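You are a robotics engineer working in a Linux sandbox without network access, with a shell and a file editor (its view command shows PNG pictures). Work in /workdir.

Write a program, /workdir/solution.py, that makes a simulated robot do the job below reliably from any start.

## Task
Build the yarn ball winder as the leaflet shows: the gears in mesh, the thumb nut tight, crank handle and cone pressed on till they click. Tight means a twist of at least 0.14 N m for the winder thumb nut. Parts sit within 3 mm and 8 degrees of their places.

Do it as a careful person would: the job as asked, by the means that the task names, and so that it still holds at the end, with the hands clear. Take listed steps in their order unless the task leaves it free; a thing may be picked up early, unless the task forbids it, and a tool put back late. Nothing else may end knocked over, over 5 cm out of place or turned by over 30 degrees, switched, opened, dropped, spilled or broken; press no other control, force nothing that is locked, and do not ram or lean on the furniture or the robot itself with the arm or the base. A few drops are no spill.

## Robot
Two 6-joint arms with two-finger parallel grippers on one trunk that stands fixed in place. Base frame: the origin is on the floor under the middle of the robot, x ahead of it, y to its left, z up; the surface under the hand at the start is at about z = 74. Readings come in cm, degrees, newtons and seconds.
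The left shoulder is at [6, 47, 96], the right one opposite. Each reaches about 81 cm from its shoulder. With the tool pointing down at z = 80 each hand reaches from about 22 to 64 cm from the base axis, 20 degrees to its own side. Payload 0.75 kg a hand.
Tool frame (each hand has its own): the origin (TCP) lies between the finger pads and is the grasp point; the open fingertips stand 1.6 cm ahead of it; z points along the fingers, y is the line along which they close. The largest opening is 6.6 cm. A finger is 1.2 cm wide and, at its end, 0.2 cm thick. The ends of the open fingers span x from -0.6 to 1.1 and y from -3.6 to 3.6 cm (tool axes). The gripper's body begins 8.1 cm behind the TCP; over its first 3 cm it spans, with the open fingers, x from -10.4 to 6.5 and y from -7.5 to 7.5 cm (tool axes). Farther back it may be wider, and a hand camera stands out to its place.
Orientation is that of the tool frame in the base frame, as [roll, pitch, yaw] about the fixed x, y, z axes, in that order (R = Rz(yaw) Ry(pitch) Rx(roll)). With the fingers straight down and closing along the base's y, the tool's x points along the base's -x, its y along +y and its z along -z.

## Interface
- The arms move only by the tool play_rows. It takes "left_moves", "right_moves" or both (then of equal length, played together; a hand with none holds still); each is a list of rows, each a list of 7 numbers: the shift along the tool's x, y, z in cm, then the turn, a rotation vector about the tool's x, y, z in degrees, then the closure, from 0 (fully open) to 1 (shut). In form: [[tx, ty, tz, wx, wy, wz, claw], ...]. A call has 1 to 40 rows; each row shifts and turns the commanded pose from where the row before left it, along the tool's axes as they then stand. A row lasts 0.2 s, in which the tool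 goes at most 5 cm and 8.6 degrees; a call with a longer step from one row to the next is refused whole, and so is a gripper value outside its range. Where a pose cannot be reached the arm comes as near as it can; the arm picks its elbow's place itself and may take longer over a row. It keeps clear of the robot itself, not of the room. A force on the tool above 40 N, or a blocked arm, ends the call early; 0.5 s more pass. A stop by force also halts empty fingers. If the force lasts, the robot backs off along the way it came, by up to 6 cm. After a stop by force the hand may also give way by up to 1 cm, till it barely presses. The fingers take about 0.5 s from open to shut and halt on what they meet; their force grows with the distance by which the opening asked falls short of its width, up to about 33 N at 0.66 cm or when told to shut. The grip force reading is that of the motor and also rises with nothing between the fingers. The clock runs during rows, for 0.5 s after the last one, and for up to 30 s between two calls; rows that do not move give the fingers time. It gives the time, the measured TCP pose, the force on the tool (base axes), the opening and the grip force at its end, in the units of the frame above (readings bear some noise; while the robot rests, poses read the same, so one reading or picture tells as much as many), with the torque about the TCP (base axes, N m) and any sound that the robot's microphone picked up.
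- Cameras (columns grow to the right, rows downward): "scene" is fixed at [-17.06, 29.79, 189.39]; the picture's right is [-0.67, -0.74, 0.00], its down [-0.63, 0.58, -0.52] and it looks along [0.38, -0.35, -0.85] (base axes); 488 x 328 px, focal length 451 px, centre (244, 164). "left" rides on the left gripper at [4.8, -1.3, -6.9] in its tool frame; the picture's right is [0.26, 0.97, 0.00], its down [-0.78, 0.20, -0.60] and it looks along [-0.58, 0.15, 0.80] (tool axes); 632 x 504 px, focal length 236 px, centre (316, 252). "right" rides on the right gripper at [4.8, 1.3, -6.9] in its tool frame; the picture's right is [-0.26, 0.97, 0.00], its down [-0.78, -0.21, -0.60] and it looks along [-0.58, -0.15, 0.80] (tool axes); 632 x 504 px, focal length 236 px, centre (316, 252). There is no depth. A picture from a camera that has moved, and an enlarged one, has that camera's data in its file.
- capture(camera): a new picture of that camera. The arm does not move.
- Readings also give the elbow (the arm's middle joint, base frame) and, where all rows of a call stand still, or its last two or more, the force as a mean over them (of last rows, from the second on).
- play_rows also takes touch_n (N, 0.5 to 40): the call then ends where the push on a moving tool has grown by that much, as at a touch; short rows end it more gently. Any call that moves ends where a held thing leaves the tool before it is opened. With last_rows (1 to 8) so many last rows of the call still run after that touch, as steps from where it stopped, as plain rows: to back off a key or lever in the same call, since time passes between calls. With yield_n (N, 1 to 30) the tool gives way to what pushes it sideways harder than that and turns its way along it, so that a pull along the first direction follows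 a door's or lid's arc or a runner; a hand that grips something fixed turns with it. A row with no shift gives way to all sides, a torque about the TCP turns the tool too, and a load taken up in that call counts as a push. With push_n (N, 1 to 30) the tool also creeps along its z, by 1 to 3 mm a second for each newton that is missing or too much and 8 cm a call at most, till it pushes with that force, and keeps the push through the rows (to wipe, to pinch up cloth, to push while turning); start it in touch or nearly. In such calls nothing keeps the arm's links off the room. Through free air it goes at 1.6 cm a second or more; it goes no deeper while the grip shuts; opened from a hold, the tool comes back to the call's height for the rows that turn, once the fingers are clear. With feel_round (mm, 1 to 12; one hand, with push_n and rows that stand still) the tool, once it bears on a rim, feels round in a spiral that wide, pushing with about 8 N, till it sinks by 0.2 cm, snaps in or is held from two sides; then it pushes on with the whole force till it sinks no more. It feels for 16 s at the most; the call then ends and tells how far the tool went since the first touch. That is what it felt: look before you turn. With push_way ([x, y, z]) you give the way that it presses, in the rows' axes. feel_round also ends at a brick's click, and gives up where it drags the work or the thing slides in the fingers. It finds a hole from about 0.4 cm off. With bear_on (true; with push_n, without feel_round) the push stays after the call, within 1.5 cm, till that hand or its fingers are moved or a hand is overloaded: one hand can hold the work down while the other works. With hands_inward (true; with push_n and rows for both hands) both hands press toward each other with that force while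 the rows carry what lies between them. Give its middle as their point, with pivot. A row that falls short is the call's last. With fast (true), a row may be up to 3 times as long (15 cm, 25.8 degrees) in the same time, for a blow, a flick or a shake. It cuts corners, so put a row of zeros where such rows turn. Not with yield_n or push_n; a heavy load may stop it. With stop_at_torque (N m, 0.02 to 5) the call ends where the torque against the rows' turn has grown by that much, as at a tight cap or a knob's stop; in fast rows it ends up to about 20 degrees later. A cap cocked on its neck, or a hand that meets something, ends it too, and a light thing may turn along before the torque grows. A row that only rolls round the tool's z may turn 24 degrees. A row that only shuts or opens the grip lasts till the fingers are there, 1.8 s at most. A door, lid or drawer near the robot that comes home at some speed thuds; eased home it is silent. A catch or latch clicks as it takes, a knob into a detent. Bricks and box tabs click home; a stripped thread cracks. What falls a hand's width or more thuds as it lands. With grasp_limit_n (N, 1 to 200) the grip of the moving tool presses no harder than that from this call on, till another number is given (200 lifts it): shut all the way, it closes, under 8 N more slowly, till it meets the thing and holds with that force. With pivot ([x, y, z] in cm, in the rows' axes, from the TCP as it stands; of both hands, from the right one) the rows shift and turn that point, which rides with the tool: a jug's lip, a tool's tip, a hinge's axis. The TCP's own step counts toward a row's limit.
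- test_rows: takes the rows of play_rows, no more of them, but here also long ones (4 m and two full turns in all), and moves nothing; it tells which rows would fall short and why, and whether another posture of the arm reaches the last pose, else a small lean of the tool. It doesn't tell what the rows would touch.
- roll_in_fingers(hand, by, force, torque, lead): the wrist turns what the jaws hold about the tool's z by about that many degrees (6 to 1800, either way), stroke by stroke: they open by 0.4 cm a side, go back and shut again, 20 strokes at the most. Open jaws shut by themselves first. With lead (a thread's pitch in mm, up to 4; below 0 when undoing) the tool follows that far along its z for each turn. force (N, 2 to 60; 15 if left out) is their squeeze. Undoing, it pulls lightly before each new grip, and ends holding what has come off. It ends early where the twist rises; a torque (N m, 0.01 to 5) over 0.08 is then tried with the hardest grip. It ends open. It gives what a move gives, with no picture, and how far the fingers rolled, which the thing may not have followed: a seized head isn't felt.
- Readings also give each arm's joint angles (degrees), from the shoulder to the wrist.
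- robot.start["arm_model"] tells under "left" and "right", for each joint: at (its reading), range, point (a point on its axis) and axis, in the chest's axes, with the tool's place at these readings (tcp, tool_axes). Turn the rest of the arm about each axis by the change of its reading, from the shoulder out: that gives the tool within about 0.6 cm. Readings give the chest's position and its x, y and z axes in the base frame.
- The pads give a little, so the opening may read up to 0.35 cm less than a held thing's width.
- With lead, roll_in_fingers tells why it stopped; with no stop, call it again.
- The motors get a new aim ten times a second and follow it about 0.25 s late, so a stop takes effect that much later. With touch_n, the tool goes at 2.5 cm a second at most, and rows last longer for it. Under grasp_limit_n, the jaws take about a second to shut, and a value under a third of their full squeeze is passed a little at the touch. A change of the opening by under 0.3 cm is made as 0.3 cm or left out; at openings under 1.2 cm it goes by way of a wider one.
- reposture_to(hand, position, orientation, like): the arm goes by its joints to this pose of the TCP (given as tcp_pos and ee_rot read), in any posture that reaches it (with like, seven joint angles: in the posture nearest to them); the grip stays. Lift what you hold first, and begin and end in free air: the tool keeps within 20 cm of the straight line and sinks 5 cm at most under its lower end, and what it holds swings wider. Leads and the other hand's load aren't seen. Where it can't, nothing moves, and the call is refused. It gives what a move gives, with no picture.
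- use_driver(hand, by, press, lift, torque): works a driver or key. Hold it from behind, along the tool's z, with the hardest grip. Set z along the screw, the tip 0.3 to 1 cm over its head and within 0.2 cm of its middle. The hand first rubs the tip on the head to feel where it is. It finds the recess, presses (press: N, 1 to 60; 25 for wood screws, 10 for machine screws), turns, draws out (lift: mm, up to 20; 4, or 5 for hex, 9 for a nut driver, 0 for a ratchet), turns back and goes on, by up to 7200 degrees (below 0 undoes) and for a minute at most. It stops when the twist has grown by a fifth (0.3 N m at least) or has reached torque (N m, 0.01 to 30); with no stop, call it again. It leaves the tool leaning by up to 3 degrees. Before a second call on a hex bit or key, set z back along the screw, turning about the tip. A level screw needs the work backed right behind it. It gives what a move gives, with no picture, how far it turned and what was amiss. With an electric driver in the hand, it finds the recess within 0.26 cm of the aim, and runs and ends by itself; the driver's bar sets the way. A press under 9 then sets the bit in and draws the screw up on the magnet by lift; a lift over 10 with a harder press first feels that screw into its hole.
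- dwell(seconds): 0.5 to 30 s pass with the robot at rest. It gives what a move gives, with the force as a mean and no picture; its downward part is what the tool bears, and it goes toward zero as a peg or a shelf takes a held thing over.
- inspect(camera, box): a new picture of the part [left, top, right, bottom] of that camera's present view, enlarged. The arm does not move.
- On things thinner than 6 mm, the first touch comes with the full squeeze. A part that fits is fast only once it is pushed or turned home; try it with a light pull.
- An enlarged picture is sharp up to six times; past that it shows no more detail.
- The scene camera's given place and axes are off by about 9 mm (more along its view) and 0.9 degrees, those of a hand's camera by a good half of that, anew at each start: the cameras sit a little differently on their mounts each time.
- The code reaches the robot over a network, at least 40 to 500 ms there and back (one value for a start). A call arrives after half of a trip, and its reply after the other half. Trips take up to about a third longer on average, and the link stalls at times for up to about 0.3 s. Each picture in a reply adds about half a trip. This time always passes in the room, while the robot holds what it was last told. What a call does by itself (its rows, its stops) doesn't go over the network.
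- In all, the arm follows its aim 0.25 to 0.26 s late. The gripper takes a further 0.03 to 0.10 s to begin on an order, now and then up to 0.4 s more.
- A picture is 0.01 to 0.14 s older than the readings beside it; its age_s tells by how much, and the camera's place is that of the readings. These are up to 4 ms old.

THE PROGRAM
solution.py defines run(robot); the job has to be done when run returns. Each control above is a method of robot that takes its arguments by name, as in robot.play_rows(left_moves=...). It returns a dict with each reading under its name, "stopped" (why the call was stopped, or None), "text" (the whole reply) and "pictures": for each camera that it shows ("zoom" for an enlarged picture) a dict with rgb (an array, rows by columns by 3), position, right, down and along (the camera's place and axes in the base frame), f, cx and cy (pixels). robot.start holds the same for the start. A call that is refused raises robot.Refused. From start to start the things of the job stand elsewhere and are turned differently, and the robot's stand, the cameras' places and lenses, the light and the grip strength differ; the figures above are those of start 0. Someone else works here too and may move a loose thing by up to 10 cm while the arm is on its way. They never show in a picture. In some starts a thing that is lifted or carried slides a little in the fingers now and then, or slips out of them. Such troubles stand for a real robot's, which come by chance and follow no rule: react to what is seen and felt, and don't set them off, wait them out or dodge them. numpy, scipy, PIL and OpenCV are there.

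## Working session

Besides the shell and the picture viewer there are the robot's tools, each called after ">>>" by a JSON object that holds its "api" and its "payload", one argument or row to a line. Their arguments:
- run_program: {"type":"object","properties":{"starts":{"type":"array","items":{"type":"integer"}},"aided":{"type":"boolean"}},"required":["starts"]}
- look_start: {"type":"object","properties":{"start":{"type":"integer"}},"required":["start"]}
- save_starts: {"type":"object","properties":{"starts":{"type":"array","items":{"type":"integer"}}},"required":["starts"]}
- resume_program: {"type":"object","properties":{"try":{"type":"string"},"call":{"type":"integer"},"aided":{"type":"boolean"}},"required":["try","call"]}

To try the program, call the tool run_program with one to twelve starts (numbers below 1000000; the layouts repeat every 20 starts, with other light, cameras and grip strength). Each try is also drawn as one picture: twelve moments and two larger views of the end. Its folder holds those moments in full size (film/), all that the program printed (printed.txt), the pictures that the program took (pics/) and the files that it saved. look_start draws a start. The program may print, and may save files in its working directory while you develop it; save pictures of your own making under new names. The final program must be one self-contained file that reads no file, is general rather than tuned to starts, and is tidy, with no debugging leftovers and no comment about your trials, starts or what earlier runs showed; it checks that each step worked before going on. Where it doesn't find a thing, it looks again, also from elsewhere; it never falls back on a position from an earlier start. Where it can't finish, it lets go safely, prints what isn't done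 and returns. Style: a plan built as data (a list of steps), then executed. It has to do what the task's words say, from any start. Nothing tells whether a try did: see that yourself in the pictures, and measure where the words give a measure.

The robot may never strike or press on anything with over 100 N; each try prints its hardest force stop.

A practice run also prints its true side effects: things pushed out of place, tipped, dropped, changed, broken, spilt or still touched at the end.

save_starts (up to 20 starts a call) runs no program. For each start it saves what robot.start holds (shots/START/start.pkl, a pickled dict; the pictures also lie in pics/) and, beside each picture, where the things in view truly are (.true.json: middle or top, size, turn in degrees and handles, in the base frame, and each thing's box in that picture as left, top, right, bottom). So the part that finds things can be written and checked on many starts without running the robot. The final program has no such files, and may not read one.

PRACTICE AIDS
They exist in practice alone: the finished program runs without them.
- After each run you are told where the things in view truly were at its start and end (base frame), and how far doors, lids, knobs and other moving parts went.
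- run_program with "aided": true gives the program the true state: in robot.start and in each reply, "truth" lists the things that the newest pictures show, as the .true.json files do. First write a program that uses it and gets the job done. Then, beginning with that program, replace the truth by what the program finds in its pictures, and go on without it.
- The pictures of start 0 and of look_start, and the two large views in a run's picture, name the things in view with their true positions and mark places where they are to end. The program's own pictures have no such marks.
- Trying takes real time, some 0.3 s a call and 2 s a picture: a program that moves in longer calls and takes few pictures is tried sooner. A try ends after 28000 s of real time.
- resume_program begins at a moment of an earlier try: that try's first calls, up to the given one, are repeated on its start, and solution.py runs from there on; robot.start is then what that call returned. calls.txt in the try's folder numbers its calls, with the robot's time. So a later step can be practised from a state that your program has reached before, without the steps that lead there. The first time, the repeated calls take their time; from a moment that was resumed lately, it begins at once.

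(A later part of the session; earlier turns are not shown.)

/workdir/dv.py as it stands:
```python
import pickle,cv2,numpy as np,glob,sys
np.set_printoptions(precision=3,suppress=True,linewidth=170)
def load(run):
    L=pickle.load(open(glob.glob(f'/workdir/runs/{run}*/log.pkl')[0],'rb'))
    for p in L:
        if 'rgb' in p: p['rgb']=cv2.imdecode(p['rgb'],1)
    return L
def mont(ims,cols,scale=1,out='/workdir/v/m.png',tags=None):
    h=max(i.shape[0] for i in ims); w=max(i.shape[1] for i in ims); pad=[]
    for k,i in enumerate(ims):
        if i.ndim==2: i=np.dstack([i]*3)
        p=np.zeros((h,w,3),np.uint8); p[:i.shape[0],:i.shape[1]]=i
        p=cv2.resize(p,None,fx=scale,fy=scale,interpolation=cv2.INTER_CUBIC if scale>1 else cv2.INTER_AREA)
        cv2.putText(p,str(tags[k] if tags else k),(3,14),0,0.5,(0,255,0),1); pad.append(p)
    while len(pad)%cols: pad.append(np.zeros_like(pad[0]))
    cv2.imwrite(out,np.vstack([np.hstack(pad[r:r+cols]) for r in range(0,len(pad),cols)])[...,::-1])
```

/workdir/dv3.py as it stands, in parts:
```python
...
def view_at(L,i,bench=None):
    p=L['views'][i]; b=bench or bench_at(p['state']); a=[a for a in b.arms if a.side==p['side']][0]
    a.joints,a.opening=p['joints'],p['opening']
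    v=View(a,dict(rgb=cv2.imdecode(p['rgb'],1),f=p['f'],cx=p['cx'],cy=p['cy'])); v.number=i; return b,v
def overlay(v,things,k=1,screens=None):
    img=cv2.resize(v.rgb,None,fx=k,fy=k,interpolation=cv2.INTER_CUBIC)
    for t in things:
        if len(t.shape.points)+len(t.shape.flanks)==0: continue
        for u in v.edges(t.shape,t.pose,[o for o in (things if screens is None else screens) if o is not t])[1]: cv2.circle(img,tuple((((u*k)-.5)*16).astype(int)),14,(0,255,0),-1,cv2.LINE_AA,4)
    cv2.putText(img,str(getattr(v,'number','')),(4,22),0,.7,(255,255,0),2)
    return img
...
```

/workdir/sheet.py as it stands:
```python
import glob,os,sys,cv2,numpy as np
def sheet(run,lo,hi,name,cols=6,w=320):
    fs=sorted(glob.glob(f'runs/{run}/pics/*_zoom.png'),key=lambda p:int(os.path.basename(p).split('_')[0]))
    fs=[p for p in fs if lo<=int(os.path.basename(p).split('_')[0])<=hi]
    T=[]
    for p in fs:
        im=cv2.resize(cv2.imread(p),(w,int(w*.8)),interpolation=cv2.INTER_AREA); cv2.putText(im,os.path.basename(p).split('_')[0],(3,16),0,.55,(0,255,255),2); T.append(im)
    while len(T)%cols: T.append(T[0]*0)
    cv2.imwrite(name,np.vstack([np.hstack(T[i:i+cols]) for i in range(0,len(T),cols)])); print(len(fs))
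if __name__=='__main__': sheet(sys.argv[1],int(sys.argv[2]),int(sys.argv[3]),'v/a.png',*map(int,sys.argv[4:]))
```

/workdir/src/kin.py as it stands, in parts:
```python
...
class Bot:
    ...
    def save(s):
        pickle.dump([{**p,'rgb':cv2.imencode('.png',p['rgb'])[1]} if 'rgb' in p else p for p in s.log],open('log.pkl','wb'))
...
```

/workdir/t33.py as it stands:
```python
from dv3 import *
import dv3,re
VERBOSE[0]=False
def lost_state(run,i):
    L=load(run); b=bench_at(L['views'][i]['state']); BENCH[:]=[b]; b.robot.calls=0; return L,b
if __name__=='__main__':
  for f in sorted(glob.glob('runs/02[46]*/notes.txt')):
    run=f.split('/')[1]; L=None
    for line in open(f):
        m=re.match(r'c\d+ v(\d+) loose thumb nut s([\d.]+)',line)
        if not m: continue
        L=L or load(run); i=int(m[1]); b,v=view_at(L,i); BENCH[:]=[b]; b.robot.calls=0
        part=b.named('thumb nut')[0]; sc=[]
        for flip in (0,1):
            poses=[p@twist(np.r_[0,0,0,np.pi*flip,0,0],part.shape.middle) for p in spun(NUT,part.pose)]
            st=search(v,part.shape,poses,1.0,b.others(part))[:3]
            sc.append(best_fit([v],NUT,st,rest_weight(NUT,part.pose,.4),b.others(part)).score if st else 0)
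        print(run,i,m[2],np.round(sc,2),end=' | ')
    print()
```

```bash
cd /workdir && for r in 027_start27 030_start47 032_start67; do grep -A6 "move crank handle right take seat 36" runs/$r/notes.txt | cut -c1-170; done; python - <<'EOF'
from t33 import *
for run,i in (('027_start27',119),('030_start47',134),('032_start67',138)):
    L=load(run); c=L['views'][i+1]['call']
    for n,name,kw,r in L['trace']:
        if c<n<=c+5: print(run,n,name,len(kw.get('right_moves',[])),round(r['clock'],1),r['right_tcp_pos'],r['right_gripper_width'],r['right_wrist_force'],r.get('heard'))
import pickle
from dv import mont
ims=[]
for run,i in (('027_start27',119),('030_start47',134),('032_start67',138)):
    L=load(run)
    for k in (i+1,i+2):
        b,v=view_at(L,k); ims.append(overlay(v,[]))
mont(ims,2,.8)
EOF
ls -t v | head -2
```

```text
c324 v118 move crank handle right take seat 36 66 23.76 4.60 [58.8  -1.38 74.91] [ 49.14 -23.54  78.13] 0
c328 v119 loose crank handle s0.67 n77 d[-0.32 -0.43  0.13] [-0.6 -0.7 -2.7]
c330 v120 loose crank handle s0.63 n71 d[ 0.04  0.11 -0.08] [0.4 0.4 0.4]
c331 v120 arrive [-0.09  0.06 -0.04]
c332 v120 grip 1.75 1.80
c334 v121 held crank handle s0.46 n35 d[0.21 0.04 0.38] [ -0.3  -2.4 -46.3]
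c334 v121 move crank handle right held table 35 52 1.46 3.00 [58.58 -1.7  76.63] [31.  -9.5 74. ] 0
c366 v133 move crank handle right take seat 36 66 22.27 4.60 [58.37 -1.18 74.91] [ 48.95 -23.15  78.13] 0
c370 v134 loose crank handle s0.67 n78 d[-0.27 -0.2   0.12] [-0.7 -0.4 -1.2]
c372 v135 loose crank handle s0.64 n69 d[ 0.06  0.13 -0.1 ] [1.  0.5 1.3]
c373 v135 arrive [-0.05  0.03 -0.01]
c374 v135 grip 1.76 1.80
c376 v136 held crank handle s0.48 n41 d[0.53 0.28 0.48] [  3.1  -1.7 -47.3]
c376 v136 move crank handle right held table 36 54 1.94 3.10 [58.55 -1.12 76.61] [ 41. -42.  74.] 0
c408 v137 move crank handle right take seat 36 66 22.08 4.60 [58.44 -1.34 74.91] [ 44.41 -21.67  78.19] 0
c412 v138 loose crank handle s0.67 n78 d[-0.16 -0.2   0.17] [-0.7 -0.4 -1.5]
c414 v139 loose crank handle s0.69 n68 d[ 0.04  0.16 -0.13] [1.6 1.  2.7]
c415 v139 arrive [-0.07 -0.01 -0.09]
c416 v139 grip 1.74 1.80
c418 v140 held crank handle s0.54 n37 d[0.46 0.23 0.51] [  1.7  -1.  -47.5]
c418 v140 move crank handle right held table 37 54 1.72 3.00 [58.7  -1.23 76.7 ] [36. -2. 74.] 0
027_start27 331 play_rows 8 846.3 [58.5, -2.24, 76.38] 4.61 [-15.6, -10.8, 4.3] None
027_start27 332 play_rows 2 847.8 [58.49, -2.14, 76.38] 1.75 [-15.7, -10.9, 3.9] None
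027_start27 333 play_rows 7 850.1 [58.35, -2.16, 77.69] 1.75 [17.9, 12.9, -7.2] None
027_start27 335 play_rows 40 866.6 [31.68, -9.67, 82.64] 1.75 [-5.4, -5.2, 3.3] None
030_start47 373 play_rows 8 785.1 [58.58, -2.22, 76.39] 4.6 [-14.2, -10.0, 3.4] None
030_start47 374 play_rows 2 786.4 [58.59, -2.16, 76.39] 1.76 [5.6, 3.3, 1.5] None
030_start47 375 play_rows 7 788.5 [58.44, -2.29, 77.6] 1.76 [15.4, 10.7, -7.6] None
030_start47 377 play_rows 40 803.1 [41.36, -40.67, 87.24] 1.76 [0.6, 0.8, 3.0] None
032_start67 415 play_rows 8 863.7 [58.62, -2.26, 76.27] 4.62 [-16.1, -11.2, 3.9] None
032_start67 416 play_rows 2 864.9 [58.62, -2.17, 76.3] 1.74 [5.2, 3.2, 1.0] None
032_start67 417 play_rows 7 866.9 [58.54, -2.24, 77.55] 1.74 [7.2, 6.5, -6.8] None
032_start67 419 play_rows 40 880.9 [36.31, -2.35, 86.44] 1.74 [8.5, 6.3, -6.0] None
m.png
a.png
```

```bash
cd /workdir && cat > solution.py <<'EOF'
def run(robot):
    def show(r): print(r['clock'], r['right_tcp_pos'], r['right_ee_rot'], r['right_gripper_width'], r['right_finger_force'], r.get('heard'), r['stopped'])
    show(robot.start)
    robot.inspect(camera='right', box=[158, 126, 474, 378])
    robot.inspect(camera='right', box=[158, 126, 474, 378])
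    show(robot.play_rows(right_moves=[[0.0] * 6 + [1.0]] * 2))
    robot.inspect(camera='right', box=[158, 126, 474, 378])
    show(robot.dwell(seconds=3))
    robot.inspect(camera='right', box=[158, 126, 474, 378])
EOF
```

```text
(no output)
```

>>> {"api": "resume_program", "payload": {
  "try": "046_start127",
  "call": 362
}}

```text
start 127: the program ran to its end; ended at 693 s after 6 calls; force stops 0; side effects: none; picture: runs/047_start127/film.png
truly, at the start (base frame, cm): brass spacer middle [31.4, -1.6, 74.5], turned 156.0 degrees; brass spacer middle [42.2, 3.4, 74.5], turned -109.0 degrees; large gear middle [62.7, -33.2, 75.7], turned -92.0 degrees; small gear middle [41.7, 11.6, 76.0], turned 119.0 degrees; yarn guide middle [58.7, 15.3, 80.0], turned -79.0 degrees; winder thumb nut middle [47.9, -37.2, 74.6], turned 25.0 degrees; crank handle middle [58.5, -0.9, 74.9], turned -168.0 degrees; winding cone middle [45.2, -30.0, 76.6], turned -130.0 degrees; parts holder middle [59.3, 12.3, 75.6], turned -79.0 degrees
truly, at the end (base frame, cm): brass spacer middle [48.2, -9.5, 76.5], turned 145.0 degrees; brass spacer middle [48.2, -18.7, 76.5], turned -102.0 degrees; large gear middle [48.2, -18.7, 78.7], turned -75.0 degrees; small gear middle [48.2, -9.5, 79.0], turned 94.0 degrees; yarn guide middle [58.7, 15.3, 80.0], turned -79.0 degrees; winder thumb nut middle [48.2, -18.7, 80.6], turned 44.0 degrees; crank handle middle [66.6, -1.5, 74.9], turned -19.0 degrees; winding cone middle [37.9, -29.1, 76.6], turned 61.0 degrees; parts holder middle [59.3, 12.3, 75.6], turned -79.0 degrees; leaflet middle [79.8, -3.1, 87.3], turned -89.0 degrees; safety pin box middle [52.5, 29.0, 74.8], turned -97.0 degrees; teal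 mailer right front ear middle [33.1, 46.1, 74.1], turned to -0.0 degrees (shut 90.0, open 0.0); teal mailer right inner wall middle [42.8, 37.7, 74.1], turned to 0.0 degrees (shut 90.0, open 0.0); teal mailer right wall top middle [42.8, 41.4, 74.1], turned to 0.0 degrees (shut 90.0, open 0.0); teal mailer right outer wall middle [42.8, 45.2, 74.1], turned to 0.0 degrees (shut 90.0, open 0.0); teal mailer front wall middle [33.0, 59.0, 74.1], turned to 0.0 degrees (shut 90.0, open 0.0)
truly, parts that move: teal mailer right front ear turns from 90 (shut) to 0 (open) degrees: -0 at the start, -0 to -0 on the way, -0 at the end; teal mailer right inner wall turns from 90 (shut) to 0 (open) degrees: 0 at the start, 0 to 0 on the way, 0 at the end; teal mailer right wall top turns from 90 (shut) to 0 (open) degrees: 0 at the start, 0 to 0 on the way, 0 at the end; teal mailer right outer wall turns from 90 (shut) to 0 (open) degrees: 0 at the start, 0 to 0 on the way, 0 at the end; teal mailer front wall turns from 90 (shut) to 0 (open) degrees: 0 at the start, 0 to 0 on the way, 0 at the end; teal mailer right back ear turns from 90 (shut) to 0 (open) degrees: 0 at the start, 0 to 0 on the way, 0 at the end; teal mailer lid turns from 90 (shut) to 0 (open) degrees: -0 at the start, -0 to -0 on the way, -0 at the end
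687.7 [58.63, -2.24, 76.34] [-177.7, 39.0, -109.6] 4.57 0.0 None None
689.4 [58.69, -2.23, 76.37] [-177.9, 39.1, -109.4] 0.0 24.7 None None
693.2 [58.71, -2.23, 76.36] [-177.8, 39.1, -109.4] 0.0 24.7 None None
```

```bash
cd /workdir && cp final_v4.py solution.py && cmp solution.py final_v4.py && echo same && python t80.py; awk 'length>120' solution.py | wc -l; wc -l solution.py; ls runs/047_start127/pics
```

```text
same
unused run
any_turn {'bench'}
either_way {'bench'}
pin_outwards {'bench'}
undefined set()
0
2356 solution.py
407_zoom.json
407_zoom.png
408_zoom.json
408_zoom.png
410_zoom.json
410_zoom.png
412_zoom.json
412_zoom.png
```

```bash
cd /workdir && python - <<'E'
from PIL import Image
import glob
fs=sorted(glob.glob('runs/047_start127/pics/*_zoom.png'))
ims=[Image.open(f).convert('RGB') for f in fs]
print([i.size for i in ims])
w=600
ims=[i.resize((w,int(i.size[1]*w/i.size[0]))) for i in ims]
h=max(i.size[1] for i in ims)
S=Image.new('RGB',(2*w,2*h))
for k,i in enumerate(ims): S.paste(i,((k%2)*w,(k//2)*h))
S.save('v/a.png')
E
cat runs/047_start127/printed.txt | tail -20; tail -12 runs/047_start127/calls.txt
```

```text
[(632, 504), (632, 504), (632, 504), (632, 504)]
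687.7 [58.63, -2.24, 76.34] [-177.7, 39.0, -109.6] 4.57 0.0 None None
689.4 [58.69, -2.23, 76.37] [-177.9, 39.1, -109.4] 0.0 24.7 None None
693.2 [58.71, -2.23, 76.36] [-177.8, 39.1, -109.4] 0.0 24.7 None None
357 681.5 s play_rows
358 682.7 s play_rows
359 682.8 s inspect
360 685.1 s play_rows
361 685.2 s inspect
362 687.7 s play_rows
363 687.8 s inspect
364 688.0 s inspect
365 689.4 s play_rows
366 689.5 s inspect
367 693.2 s dwell
368 693.3 s inspect
```

View /workdir/v/a.png

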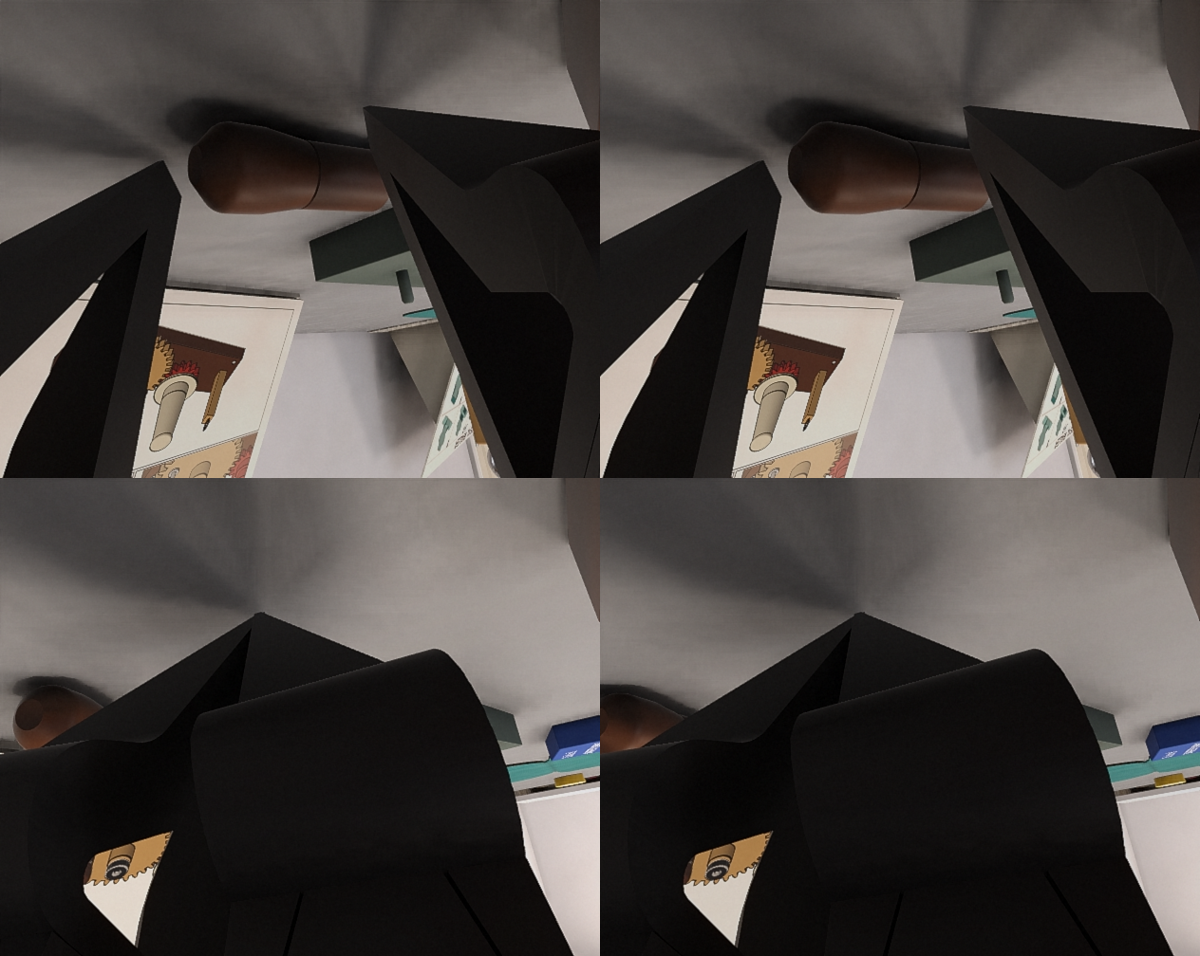

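```bash
cd /workdir && ls runs/046_start127/pics | tr '\n' ' ' | tail -c 1500; echo; sed -n 345,372p runs/046_start127/calls.txt; cat runs/046_start127/printed.txt | tail; grep -n "skew" solution.py
```

```text
n 586_zoom.png 587_zoom.json 587_zoom.png 589_zoom.json 589_zoom.png 590_zoom.json 590_zoom.png 593_zoom.json 593_zoom.png 594_zoom.json 594_zoom.png 596_zoom.json 596_zoom.png 597_zoom.json 597_zoom.png 601_zoom.json 601_zoom.png 602_zoom.json 602_zoom.png 604_zoom.json 604_zoom.png 605_zoom.json 605_zoom.png 607_zoom.json 607_zoom.png 608_zoom.json 608_zoom.png 610_zoom.json 610_zoom.png 611_zoom.json 611_zoom.png 613_zoom.json 613_zoom.png 614_zoom.json 614_zoom.png 617_zoom.json 617_zoom.png 618_zoom.json 618_zoom.png 620_zoom.json 620_zoom.png 621_zoom.json 621_zoom.png 623_zoom.json 623_zoom.png 624_zoom.json 624_zoom.png 629_zoom.json 629_zoom.png 632_zoom.json 632_zoom.png 635_zoom.json 635_zoom.png 636_zoom.json 636_zoom.png 638_zoom.json 638_zoom.png 639_zoom.json 639_zoom.png 641_zoom.json 641_zoom.png 642_zoom.json 642_zoom.png 644_zoom.json 644_zoom.png 645_zoom.json 645_zoom.png 647_zoom.json 647_zoom.png 648_zoom.json 648_zoom.png 651_zoom.json 651_zoom.png 652_zoom.json 652_zoom.png 654_zoom.json 654_zoom.png 655_zoom.json 655_zoom.png 659_zoom.json 659_zoom.png 660_zoom.json 660_zoom.png 662_zoom.json 662_zoom.png 663_zoom.json 663_zoom.png 665_zoom.json 665_zoom.png 666_zoom.json 666_zoom.png 668_zoom.json 668_zoom.png 669_zoom.json 669_zoom.png 671_zoom.json 671_zoom.png 672_zoom.json 672_zoom.png 675_zoom.json 675_zoom.png 676_zoom.json 676_zoom.png 678_zoom.json 678_zoom.png 679_zoom.json 679_zoom.png 681_zoom.json 681_zoom.png 682_zoom.json 682_zoom.png 
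345 657.1 s play_rows
346 658.3 s play_rows
347 659.5 s play_rows
348 660.8 s play_rows
349 662.0 s play_rows
350 663.2 s play_rows
351 664.4 s play_rows
352 665.6 s play_rows
353 669.4 s play_rows
354 669.6 s inspect
355 669.8 s inspect
356 680.5 s play_rows
357 681.5 s play_rows
358 682.7 s play_rows
359 682.8 s inspect
360 685.1 s play_rows
361 685.2 s inspect
362 687.7 s play_rows
363 688.9 s play_rows
364 689.7 s reposture_to
365 691.8 s play_rows
366 695.6 s play_rows
367 706.4 s play_rows
368 713.4 s play_rows
369 714.6 s play_rows
370 715.8 s play_rows
371 715.9 s inspect
372 717.0 s reposture_to
crank handle pressed on to the large gear's pin: the crank handle is not where it was
crank handle pressed on to the large gear's pin: the cone is not where it was
crank handle pressed on to the large gear's pin: there is no way to move the crank handle
crank handle pressed on to the large gear's pin: there is no way to move the crank handle
crank handle pressed on to the large gear's pin: there is no way to move the crank handle
crank handle pressed on to the large gear's pin: there is no way to move the crank handle
crank handle pressed on to the large gear's pin: there is no way to move the crank handle
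crank handle pressed on to the large gear's pin: there is no way to move the crank handle
crank handle pressed on to the large gear's pin: there is no way to move the crank handle
Not done: crank handle pressed on to the large gear's pin; cone pressed on to the small gear; yarn guide in its slot
730:# skews: of the fingers to a lying rod. spare: the further opening that this needs.
732:Grip = namedtuple("Grip", "height width floor sides leans skews spare depth cost", defaults=((0,), 0, 1.6, 0))
766:                    Grip(2.45, 4.9, -9, 2, ANY_LEAN, skews=(90,), cost=4),
767:                    Grip(3.3, 1.8, 0, 2, ANY_LEAN, skews=(-48, -36, -24, 24, 36, 48), spare=2.2, cost=8)])
1519:    for skew, side, lean in product(grip.skews, around(grip.sides), np.union1d(grip.leans, np.negative(grip.leans))):
1520:        own = frame(rot_x(skew * DEG) @ rot_z(side) @ rot_y(np.pi - lean * DEG), aim)
1522:        if deep > 0.35 and (part.pose @ own)[2, 2] < 0.1 and (not skew or tilt_of(part.pose) > 45 * DEG):
1687:    """Poses of a held part that sits too askew to be set down neatly: the hand points down, as low as it can."""
1895:    across, askew = np.cross(part.pose[:3, 2], closing), np.arcsin(part.pose[:3, 2] @ closing) / DEG
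1896:    straighter = np.linspace(0, -askew, int(abs(askew) / 6) + 1) if abs(askew) < 60 else [0]
1897:    against_pads = np.r_[0, 0, 0, across] / (0.7 * DEG if abs(askew) < 6 else 4 * DEG)
```

```bash
cd /workdir && ls runs/046_start127/pics | grep png | awk -F_ '$1>=392 && $1<=420' | tr '\n' ' '; python sheet.py 046_start127 396 412 3 560; sed -n 725,790p solution.py; sed -n 1500,1690p solution.py
```

```text
397_zoom.png 398_zoom.png 402_zoom.png 404_zoom.png 415_zoom.png 420_zoom.png 4
# grips: where the fingers may take it.
Kind = namedtuple("Kind", "name shape colour size rests spins twins grips", defaults=([0], 1, ()))

# height: where on the axis. width: the thing's width there. floor: the fingertips stay above this
# height of the upright thing. sides: from how many sides it can be taken. leans: of the fingers to its axis.
# skews: of the fingers to a lying rod. spare: the further opening that this needs.
# depth: how far the fingertips reach past the axis at most. cost: how much the grip is to be avoided.
Grip = namedtuple("Grip", "height width floor sides leans skews spare depth cost", defaults=((0,), 0, 1.6, 0))

BROWN = ((0.28, 1.0), (0.03, 0.8), (-3, 0.0))
TAN = ((0.1, 0.55), (0.25, 1.1), (-1, 1))
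BRASS = ((-0.12, 0.6), (0.22, 3), (-1.2, 2))
RED = ((0.75, 3), (-0.4, 0.55), (-3, 0.3))
BLACK = ((-0.25, 0.25), (-0.3, 0.3), (-4, -0.25))
CREAM = ((-0.2, 0.14), (-0.17, 0.35), (0.15, 2))
GREEN = ((-0.4, -0.07), (-0.08, 0.28), (-1.6, 0.1))

UPRIGHT = [frame()]
STEEP = (0, 8, 16, 24, 32, 40, 46, 52)
ANY_LEAN = STEEP + (58, 66, 74, 82, 90, 98, 106, 114, 122, 130, 138)
FROM_BELOW = tuple(180 - lean for lean in STEEP)


def lying(tilt, height, roll=0):
    return frame(rot_y(tilt * DEG) @ rot_z(roll * DEG), (0, 0, height))


GUIDE_IN_HOLDER = frame(place=(-3, 0, 1.8))
BASE = Kind("base", base_shape(), BROWN, 7, UPRIGHT, around(90)[:45], 2)
LEAFLET = Kind("leaflet", leaflet_shape(), CREAM, 12, UPRIGHT, np.arange(-115, -64, 3) * DEG)
FULL_HOLDER = Kind("holder", holder_shape().add(guide_shape(), GUIDE_IN_HOLDER), GREEN, 3.2, UPRIGHT, around(60))
HOLDER = Kind("holder", holder_shape(), GREEN, 3.2, UPRIGHT, around(60))
SPACER = Kind("spacer", spacer_shape(), BRASS, 1.1, [frame(), lying(90, 1.1)], grips=[Grip(1.0, 2.2, 0, 24, ANY_LEAN)])
NUT = Kind("thumb nut", nut_shape(), BLACK, 1.4, [frame(), lying(90, 1.42), lying(180, 1.3)], around(96)[:4],
           grips=[Grip(1.2, 2.8, 0.1, 24, ANY_LEAN), Grip(0.36, 2.8, -9, 24, FROM_BELOW, cost=1)])
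SMALL_GEAR = Kind("small gear", small_gear_shape(), RED, 2.8, UPRIGHT, around(70)[:5],
                  grips=[Grip(2.15, 3.2, 1.0, 28, STEEP)])
LARGE_GEAR = Kind("large gear", large_gear_shape(), TAN, 6.3, UPRIGHT, around(128)[:4], 32,
                  grips=[Grip(2.4, 3.0, 1.05, 32, STEEP)])
CRANK = Kind("crank handle", crank_shape(), BROWN, 1.4, [lying(87.3, 0.79), frame()],
             grips=[Grip(3.75, 1.92, 0, 48, ANY_LEAN), Grip(1.3, 1.58, 0, 24, ANY_LEAN, depth=0.6, cost=3),
                    Grip(2.45, 4.9, -9, 2, ANY_LEAN, skews=(90,), cost=4),
                    Grip(3.3, 1.8, 0, 2, ANY_LEAN, skews=(-48, -36, -24, 24, 36, 48), spare=2.2, cost=8)])
CONE = Kind("cone", cone_shape(), CREAM, 3.2, [lying(102, 3.42), frame()], grips=[Grip(6.2, 3.42, 0, 36, ANY_LEAN)])
GUIDE = Kind("yarn guide", guide_shape(), TAN, 1.8,
             [lying(90, 0.8 + 0.2 * (n % 2), 90 * n) for n in range(4)] + [lying(0, 1.6)], around(12)[:6],
             grips=[Grip(3.4, 1.9, 0, 4, ANY_LEAN), Grip(4.8, 1.9, 0, 4, ANY_LEAN, cost=0.5),
                    Grip(6.3, 1.9, 0, 4, ANY_LEAN, cost=1), Grip(6.3, 1.9, 0, 4, ANY_LEAN, depth=0.5, cost=2)])
TOOTHED = (NUT, SMALL_GEAR, LARGE_GEAR)


class Thing:
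    """A thing and where it is: on its own, or carried by an arm or by another thing.

    seat is set while a part is brought to its place on the winder, fitted once it is home there.
    halts counts how often it has been set down, misses how often it has failed to go in since then.
    tried holds the tool poses in which a hand has set out to take it without getting it.
    """

    def __init__(self, kind, pose):
        self.kind, self.shape, self.name = kind, kind.shape, kind.name
        self.seat, self.fitted, self.halts, self.misses, self.tried = None, False, 0, 0, []
        self.put(pose)

    def put(self, pose, carrier=None):
        self.carrier = carrier
def hand_hull(opening):
    points = hand_points(opening)
    return points[ConvexHull(points[:, :3]).vertices]


def above_table(tools, opening):
    hull = hand_hull(opening)
    return (tools[:, 2, :3] @ hull[:, :3].T - hull[:, 3]).min(1) + tools[:, 2, 3] > LOW_FLOOR


def grasps_of(part, grip, opening):
    """The tool's poses in the part's frame, with the fingertips as deep as the part and its support allow."""
    def depth(height, tool):
        corner = abs(tool[2, :2]) @ [0.67, opening / 2 + 0.3]
        return (height - 0.17 - corner) / max(-tool[2, 2], 0.01)

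    aim = np.array([0, 0, grip.height])
    above_support = apply(part.pose, aim)[2] - apply(part.pose, part.shape.corners)[:, 2].min()
    grasps = []
    for skew, side, lean in product(grip.skews, around(grip.sides), np.union1d(grip.leans, np.negative(grip.leans))):
        own = frame(rot_x(skew * DEG) @ rot_z(side) @ rot_y(np.pi - lean * DEG), aim)
        deep = min(depth(grip.height - grip.floor, own), depth(above_support, part.pose @ own), grip.depth)
        if deep > 0.35 and (part.pose @ own)[2, 2] < 0.1 and (not skew or tilt_of(part.pose) > 45 * DEG):
            grasps.append(own @ frame(place=(-PAD_MIDDLE, 0, deep - 1.6)))
    grasps = np.array(grasps).reshape(-1, 4, 4)
    return grasps[above_table(part.pose @ grasps, opening)]


def lean_of(tools):
    return np.arccos(np.clip(-tools[..., 2, 2], -1, 1)) / DEG


def lean_cost(tools, easy_lean):
    """Leaning costs a little, and soon a lot once the hand comes down near the table."""
    return (lean_of(tools) / easy_lean) ** 2 + (np.maximum(lean_of(tools) - 50, 0) / 12) ** 2


def lift_of(part):
    """How far the part has to rise before it is free."""
    return 1.0 + (part.seat.depth if part.seat else 1.6 if part.kind is GUIDE else 0.2)


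def stations_cost(arm, stations):
    """The strain of working through the stations, and the joint angles at the first."""
    joints = [joints_for(arm.shoulder, tools) - arm.errors[:6] for tools in stations]
    usable = np.all([(abs(q - joints[0]).max(-1) < 45 * DEG) & (wall_room(arm, q) > 0) for q in joints], axis=0)
    return np.where(usable, np.max([strain(q) for q in joints], axis=0), np.inf), joints[0]


def crowding(bench, stations, points, left_out=()):
    """The cost of little room around the hand: high if it may graze something, infinite if it would hit it."""
    room = np.min([bench.room(tools, points, left_out) for tools in stations], axis=0)
    return np.interp(room, (-0.3, -0.01, 0, 0.4), (25, 10, 0.4, 0), left=np.inf)


def taking_costs(bench, arm, picks, lift, points, left_out=()):
    """For each tool pose, the cost of closing in on it and lifting a part from there."""
    stations = [picks, shifted(picks, UP * lift)] + [backed(picks, by) for by in STAND_OFFS]
    costs = stations_cost(arm, stations)[0]
    usable = np.isfinite(costs)
    if usable.any():
        costs[usable] += crowding(bench, [tools[usable] for tools in stations], points, left_out)
    return 0.7 * costs + lean_cost(picks, 60)


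def grips_on(bench, part, gap):
    """All the ways in which a hand could grip the part as it lies, whatever is around it."""
    for grip in part.kind.grips:
        opening = round(grip.width + grip.spare + gap, 2)
        grasps = grasps_of(part, grip, opening)
        for arm in bench.arms if len(grasps) else ():
            yield Move(part, arm, grasps, grip.width, opening, grip.cost)


def ways_to_take(bench, part, gap):
    """The grips on the part that are in reach and clear of everything; for a held part, the one that it is in."""
    if part.carrier in bench.arms:
        arm = part.carrier
        return [Move(part, arm, invert(part.local), arm.opening, min(round(arm.opening + gap, 1), FULL_OPENING), 0.0)]
    ways = []
    for grips in () if bench.arm.held else grips_on(bench, part, gap):
        picks = part.pose @ grips.grasp
        costs = taking_costs(bench, grips.arm, picks, lift_of(part), hand_points(grips.opening))
        for tried in part.tried:
            costs += RETRY_COST * (np.linalg.norm(picks - tried, axis=1) < (0.4, 0.4, 0.4, 1)).all(1)
        ways += [grips._replace(grasp=grasp, cost=grips.cost + cost)
                 for grasp, cost in zip(grips.grasp, costs) if np.isfinite(cost)]
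    return ways


def blindness(way):
    """The cost of a grip in which the camera looks along a tall part, so that its lower end is hidden."""
    eye, heights = (way.grasp @ way.arm.given_mount)[:3, 3], way.part.shape.corners[:, 2]
    return 0.5 * np.ptp(heights) * max(1 - np.arctan2(np.hypot(*eye[:2]), eye[2] - heights.min()) / (20 * DEG), 0)


def rise_at(seat):
    """From how far above its goal a part comes straight down: on a seat, or (None) on the table."""
    return HOVER + (seat.depth if seat else 0.6)


def free_turn(part, grasp):
    """The turn about its own axis with which a round part is set down, so that the fingers come from above."""
    return frame(rot_z(0 if part.kind in (GUIDE, LARGE_GEAR) else -np.arctan2(grasp[1, 2], grasp[0, 2])))


def ways_to_goals(way, goals, penalties, seat, count=40):
    """The cheapest moves that begin with this grip and end within reach and above the table."""
    if not seat:
        goals = goals @ free_turn(way.part, way.grasp)
    tools = goals @ way.grasp
    cost, joints = stations_cost(way.arm, [tools, shifted(tools, UP * rise_at(seat)), backed(tools, 4)])
    cost += lean_cost(tools, 25) + blindness(way) if seat else lean_cost(tools, 60)
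    cost[(lean_of(tools) > (seat.lean if seat else 90) + 1) | ~above_table(tools, way.opening)] = np.inf
    cost += way.cost + penalties + 0.03 * abs(joints - joints_for(way.arm.shoulder, way.part.pose @ way.grasp)).sum(-1)
    return [way._replace(goal=goals[k], cost=cost[k], seat=seat)
            for k in np.argsort(cost)[:count] if np.isfinite(cost[k])]


def placing_cost(bench, move):
    """The move's cost, with that of the crowding where it ends. The part may fall the last little way."""
    tool = shifted(move.goal @ move.grasp, 0.2 * UP)
    stations = np.array([tool, shifted(tool, UP * rise_at(move.seat)), backed(tool, 4)])
    return move.cost + crowding(bench, [stations], hand_points(move.opening), [move.part]).max()


def way_out(bench, arm, part, tool, points):
    """The least level shift after which the gripped part can rise freely: none, unless something overhangs it."""
    for shift in () if part.seat or part.kind is GUIDE else SHIFTS_OUT:
        slide = np.array([shifted(tool, share * shift + 0.3 * UP) for share in np.linspace(0, 1, 5)])
        rise = np.array([shifted(tool, shift + height * UP) for height in np.arange(1, 6, 0.7)])
        if joint_room(joints_for(arm.shoulder, slide[-1])) > 0 or not shift.any():
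            sliding, rising = [bench.room(tools, points, [part]) for tools in (slide, rise)]
            least = 0.4 if shift.any() else min(sliding[0], 0.3) - 0.1
            if sliding.min() > min(sliding[0], 0.3) - 0.1 and rising.min() > np.clip(rising[0] - 0.05, least, 1.05):
                return shift
    return np.zeros(3)


def has_route(bench, move):
    part, lifted = move.part, move.part.pose @ move.grasp
    points = moving_points(round(move.width, 1), part, invert(move.grasp))
    if not move.arm.held:
        lifted = shifted(lifted, way_out(bench, move.arm, part, lifted, points) + UP * lift_of(part))
    return bench.route(move.arm, lifted, shifted(move.goal @ move.grasp, UP * rise_at(move.seat)), points, [part])


def best_move(bench, part, goals, penalties, seat=None):
    """The cheapest way to take the part and bring it to one of the goals; or None."""
    best = None
    for gap, surcharge in FINGER_GAPS:
        if not len(goals) or (best and best.cost < surcharge + 2):
            break
        moves = [move for way in ways_to_take(bench, part, gap)
                 for move in ways_to_goals(way, goals, penalties + surcharge, seat)]
        routes = 0
        for move in sorted(moves, key=lambda option: option.cost)[:1500]:
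            to_beat = best.cost - 0.02 if best else np.inf
            if routes > 25 or move.cost > to_beat:
                break
            move = move._replace(cost=placing_cost(bench, move))
            if move.cost < to_beat:
                routes += 1
                best = move if has_route(bench, move) else best
    return best


def onward_costs(bench, part, poses, goals, penalties, seat=None):
    """For poses in which the part rests alike, the cost of bringing it from there to one of the goals."""
    there, costs = Thing(part.kind, poses[0]), np.full(len(poses), np.inf)
    for grips in grips_on(bench, there, FINGER_GAPS[0][0]):
        if grips.cost >= 2:
            continue
        moves = [move._replace(part=part) for grasp in grips.grasp
                 for move in ways_to_goals(grips._replace(grasp=grasp), goals, penalties, seat, 3)]
        good = {}
        for move in sorted(moves, key=lambda option: option.cost)[:150]:
            lean = round(lean_of(move.grasp)), np.sign(move.grasp[2, 0]), part.kind is GUIDE and round(move.grasp[0, 1])
            if len(good) < 8 and lean not in good and placing_cost(bench, move) < move.cost + 1:
                good[lean] = move
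        for move in good.values():
            costs = np.minimum(costs, move.cost + taking_costs(bench, move.arm, poses @ move.grasp, lift_of(there),
                                                               hand_points(move.opening)[::5], [part]))
    return costs


def as_held(part, places):
    """Poses of a held part that sits too askew to be set down neatly: the hand points down, as low as it can."""
    points = moving_points(FULL_OPENING, part, part.local)
    tools = np.array([hand_pose(place, n * 30, 0) for n, place in enumerate(places)])
    tools[:, 2, 3] += (points[:, 2] + points[:, 3]).max()
```

View /workdir/v/a.png

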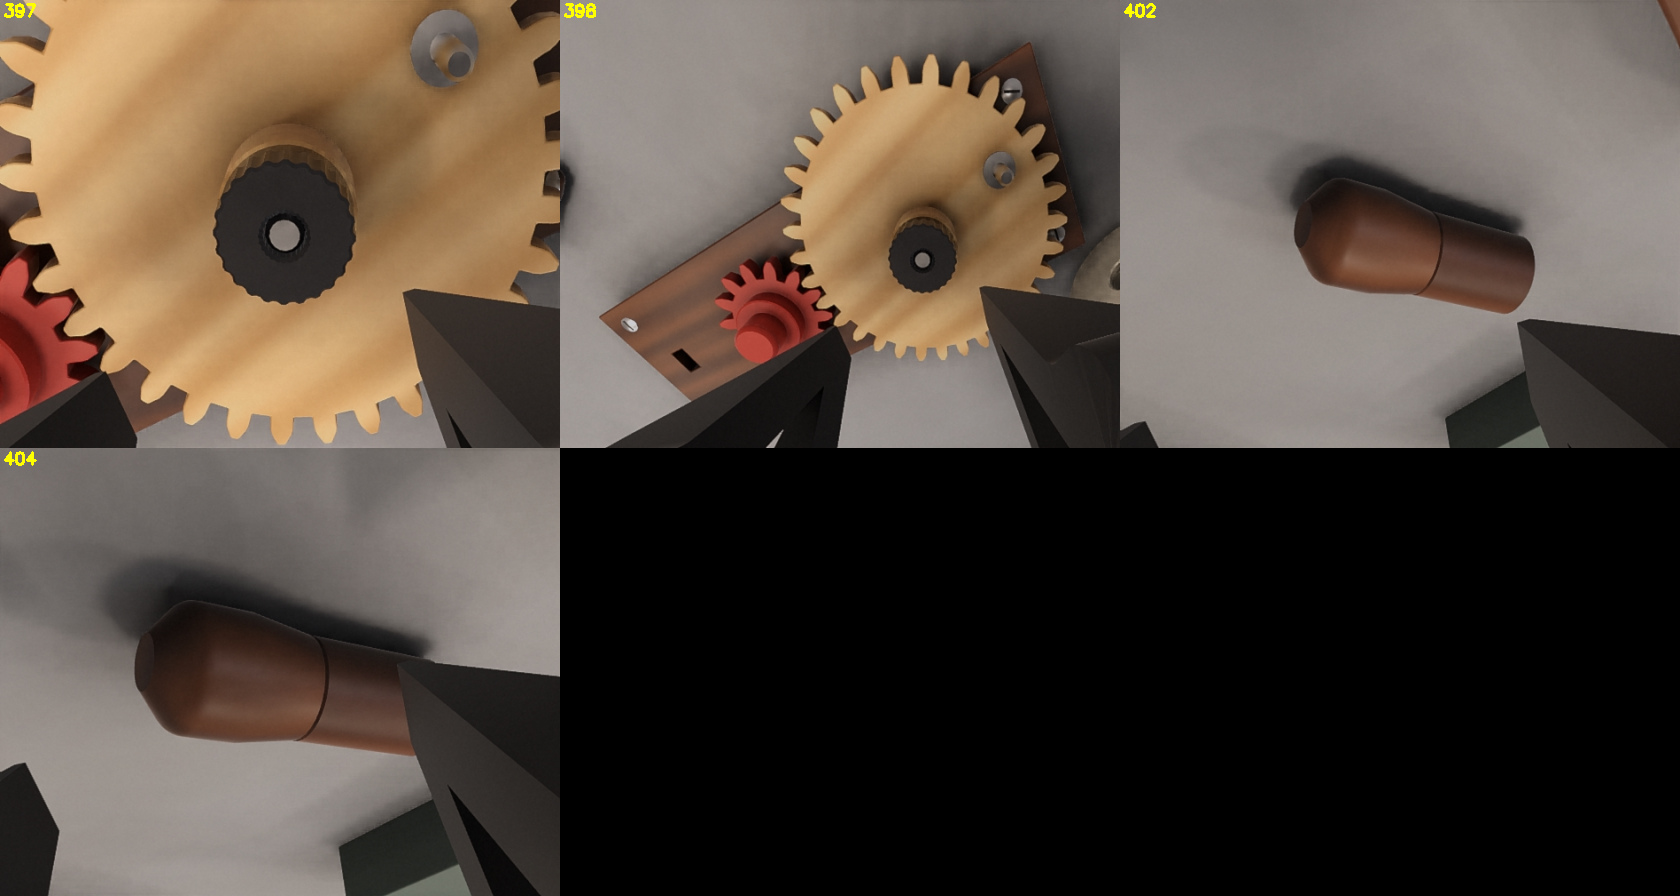

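```bash
cd /workdir && grep -n "def grip\b\|def shut\|def close\|grasp_limit" final_v4.py; sed -n 1870,1960p final_v4.py; cat > solution.py <<'E'
def run(robot):
    def show(r):
        print(r['clock'], r['right_tcp_pos'], r['right_ee_rot'], r['right_gripper_width'], r['right_finger_force'], r.get('stopped'))
    show(robot.start)
    show(robot.play_rows(right_moves=[[0,0,0,0,0,0,1]], grasp_limit_n=3))
    robot.inspect(camera='right', box=[166,130,466,370])
    show(robot.dwell(seconds=1))
    show(robot.play_rows(right_moves=[[0,0,0,0,0,0,1]], grasp_limit_n=200))
    robot.inspect(camera='right', box=[166,130,466,370])
    show(robot.dwell(seconds=1))
E
```

```text
553:    def grip(self, opening):
        return pose
    return end_for_end(NUT, pose)


def measure_loose(bench, part, reach):
    """Measures a part that should lie within reach of its known place, though perhaps the other way round."""
    kind, view, screens = part.kind, look(bench.arm, surroundings(part, reach)), bench.others(part)
    lies = abs(part.pose[2, 2]) < 0.7
    headings = range(-12, 13, 4) if lies or kind is GUIDE else [0]
    poses = [pose for other in turned(part, np.outer(headings, UP)) for pose in spun(kind, other)]
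    starts = [part.pose] + search(view, part.shape, poses, reach, screens)[:3]
    if kind is CRANK and lies:
        starts += search(view, part.shape, [end_for_end(kind, pose) for pose in poses], reach, screens)[:2]
    found = best_fit([view], kind, starts, rest_weight(kind, part.pose, 0.4), screens)
    if found.score < SEEN:
        bench.lose(part)
        raise Setback(f"the {part.name} is not where it was")
    pose = by_collar(view, found.pose, screens) if kind is NUT else found.pose
    part.put(levelled(kind, surfaced(view, kind, pose)))


def measure_held(bench):
    """Measures how the part sits in the fingers, where it may have slid or swung; returns the view."""
    arm, part = bench.arm, bench.arm.held
    view, closing = look(arm, surroundings(part, 1.3)), arm.pose[:3, 1]
    across, askew = np.cross(part.pose[:3, 2], closing), np.arcsin(part.pose[:3, 2] @ closing) / DEG
    straighter = np.linspace(0, -askew, int(abs(askew) / 6) + 1) if abs(askew) < 60 else [0]
    against_pads = np.r_[0, 0, 0, across] / (0.7 * DEG if abs(askew) < 6 else 4 * DEG)
    fits = []
    for swings, reach, enough in ((range(-18, 19, 6), 0.8, 0.5), (range(-64, 65, 8), 1.8, 0)):
        turns = [swing * closing + angle * unit(across) for swing in swings for angle in straighter]
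        poses = [pose @ frame(rot_z(spin * DEG)) for pose in turned(part, turns) for spin in spins_of(part)]
        starts = [part.pose] + [pose for pose in search(view, part.shape, poses, reach, level=False)
                                if part.shape.distance(apply(invert(pose) @ arm.pose, BETWEEN_PADS)).min() < 0.1][:3]
        fits.append(best_fit([view], part.kind, starts, spread(0.3, 5) + np.outer(against_pads, against_pads),
                             bench.others(part)))
        if fits[-1].score > enough:
            break
    found = fits[-1] if fits[-1].score > fits[0].score + 0.08 else fits[0]
    if found.score > FAINTLY_SEEN:
        part.put(found.pose, arm)
    return view


def measure_winder(bench, close_view):
    """Measures how the gears on the base are turned, and then the base together with them."""
    base, whole = bench.base, base_shape()
    views = [look(bench.arm, surroundings(base, 0.5)), close_view]
    gears = [thing for thing in bench.things if thing.fitted and thing.kind in (LARGE_GEAR, SMALL_GEAR)]
    for gear in gears:
        riders = [thing for thing in bench.things if thing.carrier is gear and thing.kind is CRANK]
        shape = Shape().add(gear.shape, frame())
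        for rider in riders:
            shape.add(rider.shape, rider.local)
        found = best_fit(views, gear.kind._replace(shape=shape), spun(gear.kind, gear.pose),
                         spread(0.15, (0.3, 0.3, 5)), bench.others(gear, *riders))
        if found.score > SEEN and found.count > 30:
            gear.local = frame(rot_z(heading_of(invert(base.pose) @ found.pose)), gear.local[:3, 3])
        whole.add(gear.shape, gear.local)
    found = fit(views, whole, base.pose, spread(0.15, 0.3), bench.others(base, *gears), bench.home, slack=0.3)
    base.put(found.pose)


def put_on_seat(bench, part, height):
    """Notes that the part stands on the axis of its seat at that height."""
    host = bench.named(part.seat.host)[0]
    turn = rot_z(heading_of(invert(host.pose) @ part.pose))
    part.put(host.pose @ frame(turn, part.seat.place + height * UP), host)


def height_over_seat(bench, part):
    """Measures how far above its place a part on the winder is, from elsewhere if need be."""
    arm, seat, screens = bench.arm, part.seat, bench.others(part)
    put_on_seat(bench, part, seat.catch)
    for vantage in [None, *varied(arm, vantages(bench, arm, part.middle, 18), 2)]:
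        if vantage is not None:
            bench.travel(arm, vantage)
        view = look(arm, surroundings(part, 1.5))
        measure_winder(bench, view)
        starts = [part.pose @ frame(rot_z(spin * DEG), (0, 0, height - seat.catch))
                  for height in np.arange(0, seat.depth, 0.1) for spin in spins_of(part)]
        starts.sort(key=lambda pose: -agreement_in(view, part.shape, pose, screens).sum())
        found = best_fit([view], part.kind, starts[:5], spread((0.05, 0.05, 0.5), (1, 1, 5)), screens)
        height = found.pose[2, 3] - part.pose[2, 3] + seat.catch
        if found.score > SEEN and height > -0.35:
            part.put(found.pose)
            put_on_seat(bench, part, height)
            return height
    bench.lose(part)
    raise Setback(f"the {part.name} does not sit on the winder as it should")
```

>>> {"api": "resume_program", "payload": {
  "try": "046_start127",
  "call": 362
}}

```text
start 127: the program ran to its end; ended at 695 s after 6 calls; force stops 0; side effects: winder crank is still touched; picture: runs/048_start127/film.png
truly, at the start (base frame, cm): brass spacer middle [31.4, -1.6, 74.5], turned 156.0 degrees; brass spacer middle [42.2, 3.4, 74.5], turned -109.0 degrees; large gear middle [62.7, -33.2, 75.7], turned -92.0 degrees; small gear middle [41.7, 11.6, 76.0], turned 119.0 degrees; yarn guide middle [58.7, 15.3, 80.0], turned -79.0 degrees; winder thumb nut middle [47.9, -37.2, 74.6], turned 25.0 degrees; crank handle middle [58.5, -0.9, 74.9], turned -168.0 degrees; winding cone middle [45.2, -30.0, 76.6], turned -130.0 degrees; parts holder middle [59.3, 12.3, 75.6], turned -79.0 degrees
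truly, at the end (base frame, cm): large gear middle [48.2, -18.7, 78.7], turned -75.0 degrees; small gear middle [48.2, -9.5, 79.0], turned 94.0 degrees; yarn guide middle [58.7, 15.3, 80.0], turned -79.0 degrees; winder thumb nut middle [48.2, -18.7, 80.6], turned 44.0 degrees; crank handle middle [59.3, -0.4, 74.9], turned 156.0 degrees; winding cone middle [37.9, -29.1, 76.6], turned 61.0 degrees; parts holder middle [59.3, 12.3, 75.6], turned -79.0 degrees; leaflet middle [79.8, -3.1, 87.3], turned -89.0 degrees; safety pin box middle [52.5, 29.0, 74.8], turned -97.0 degrees; teal mailer right front ear middle [33.1, 46.1, 74.1], turned to -0.0 degrees (shut 90.0, open 0.0); teal mailer right inner wall middle [42.8, 37.7, 74.1], turned to 0.0 degrees (shut 90.0, open 0.0); teal mailer right wall top middle [42.8, 41.4, 74.1], turned to 0.0 degrees (shut 90.0, open 0.0); teal mailer right outer wall middle [42.8, 45.2, 74.1], turned to 0.0 degrees (shut 90.0, open 0.0); teal mailer front wall middle [33.0, 59.0, 74.1], turned to 0.0 degrees (shut 90.0, open 0.0); teal mailer right back ear middle [52.5, 46.1, 74.1], turned to 0.0 degrees (shut 90.0, open 0.0); teal mailer middle [42.8, 59.0, 74.1], turned -90.0 degrees
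truly, parts that move: teal mailer right front ear turns from 90 (shut) to 0 (open) degrees: -0 at the start, -0 to -0 on the way, -0 at the end; teal mailer right inner wall turns from 90 (shut) to 0 (open) degrees: 0 at the start, 0 to 0 on the way, 0 at the end; teal mailer right wall top turns from 90 (shut) to 0 (open) degrees: 0 at the start, 0 to 0 on the way, 0 at the end; teal mailer right outer wall turns from 90 (shut) to 0 (open) degrees: 0 at the start, 0 to 0 on the way, 0 at the end; teal mailer front wall turns from 90 (shut) to 0 (open) degrees: 0 at the start, 0 to 0 on the way, 0 at the end; teal mailer right back ear turns from 90 (shut) to 0 (open) degrees: 0 at the start, 0 to 0 on the way, 0 at the end
687.7 [58.63, -2.24, 76.34] [-177.7, 39.0, -109.6] 4.57 0.0 None
690.3 [58.66, -2.23, 76.33] [-178.2, 38.9, -109.7] 1.94 1.8 None
692.0 [58.67, -2.23, 76.33] [-178.2, 38.9, -109.7] 1.94 2.3 None
692.9 [58.75, -2.19, 76.28] [-178.0, 39.2, -110.0] 1.75 33.1 None
694.6 [58.75, -2.19, 76.28] [-178.0, 39.3, -110.0] 1.75 33.6 None
```

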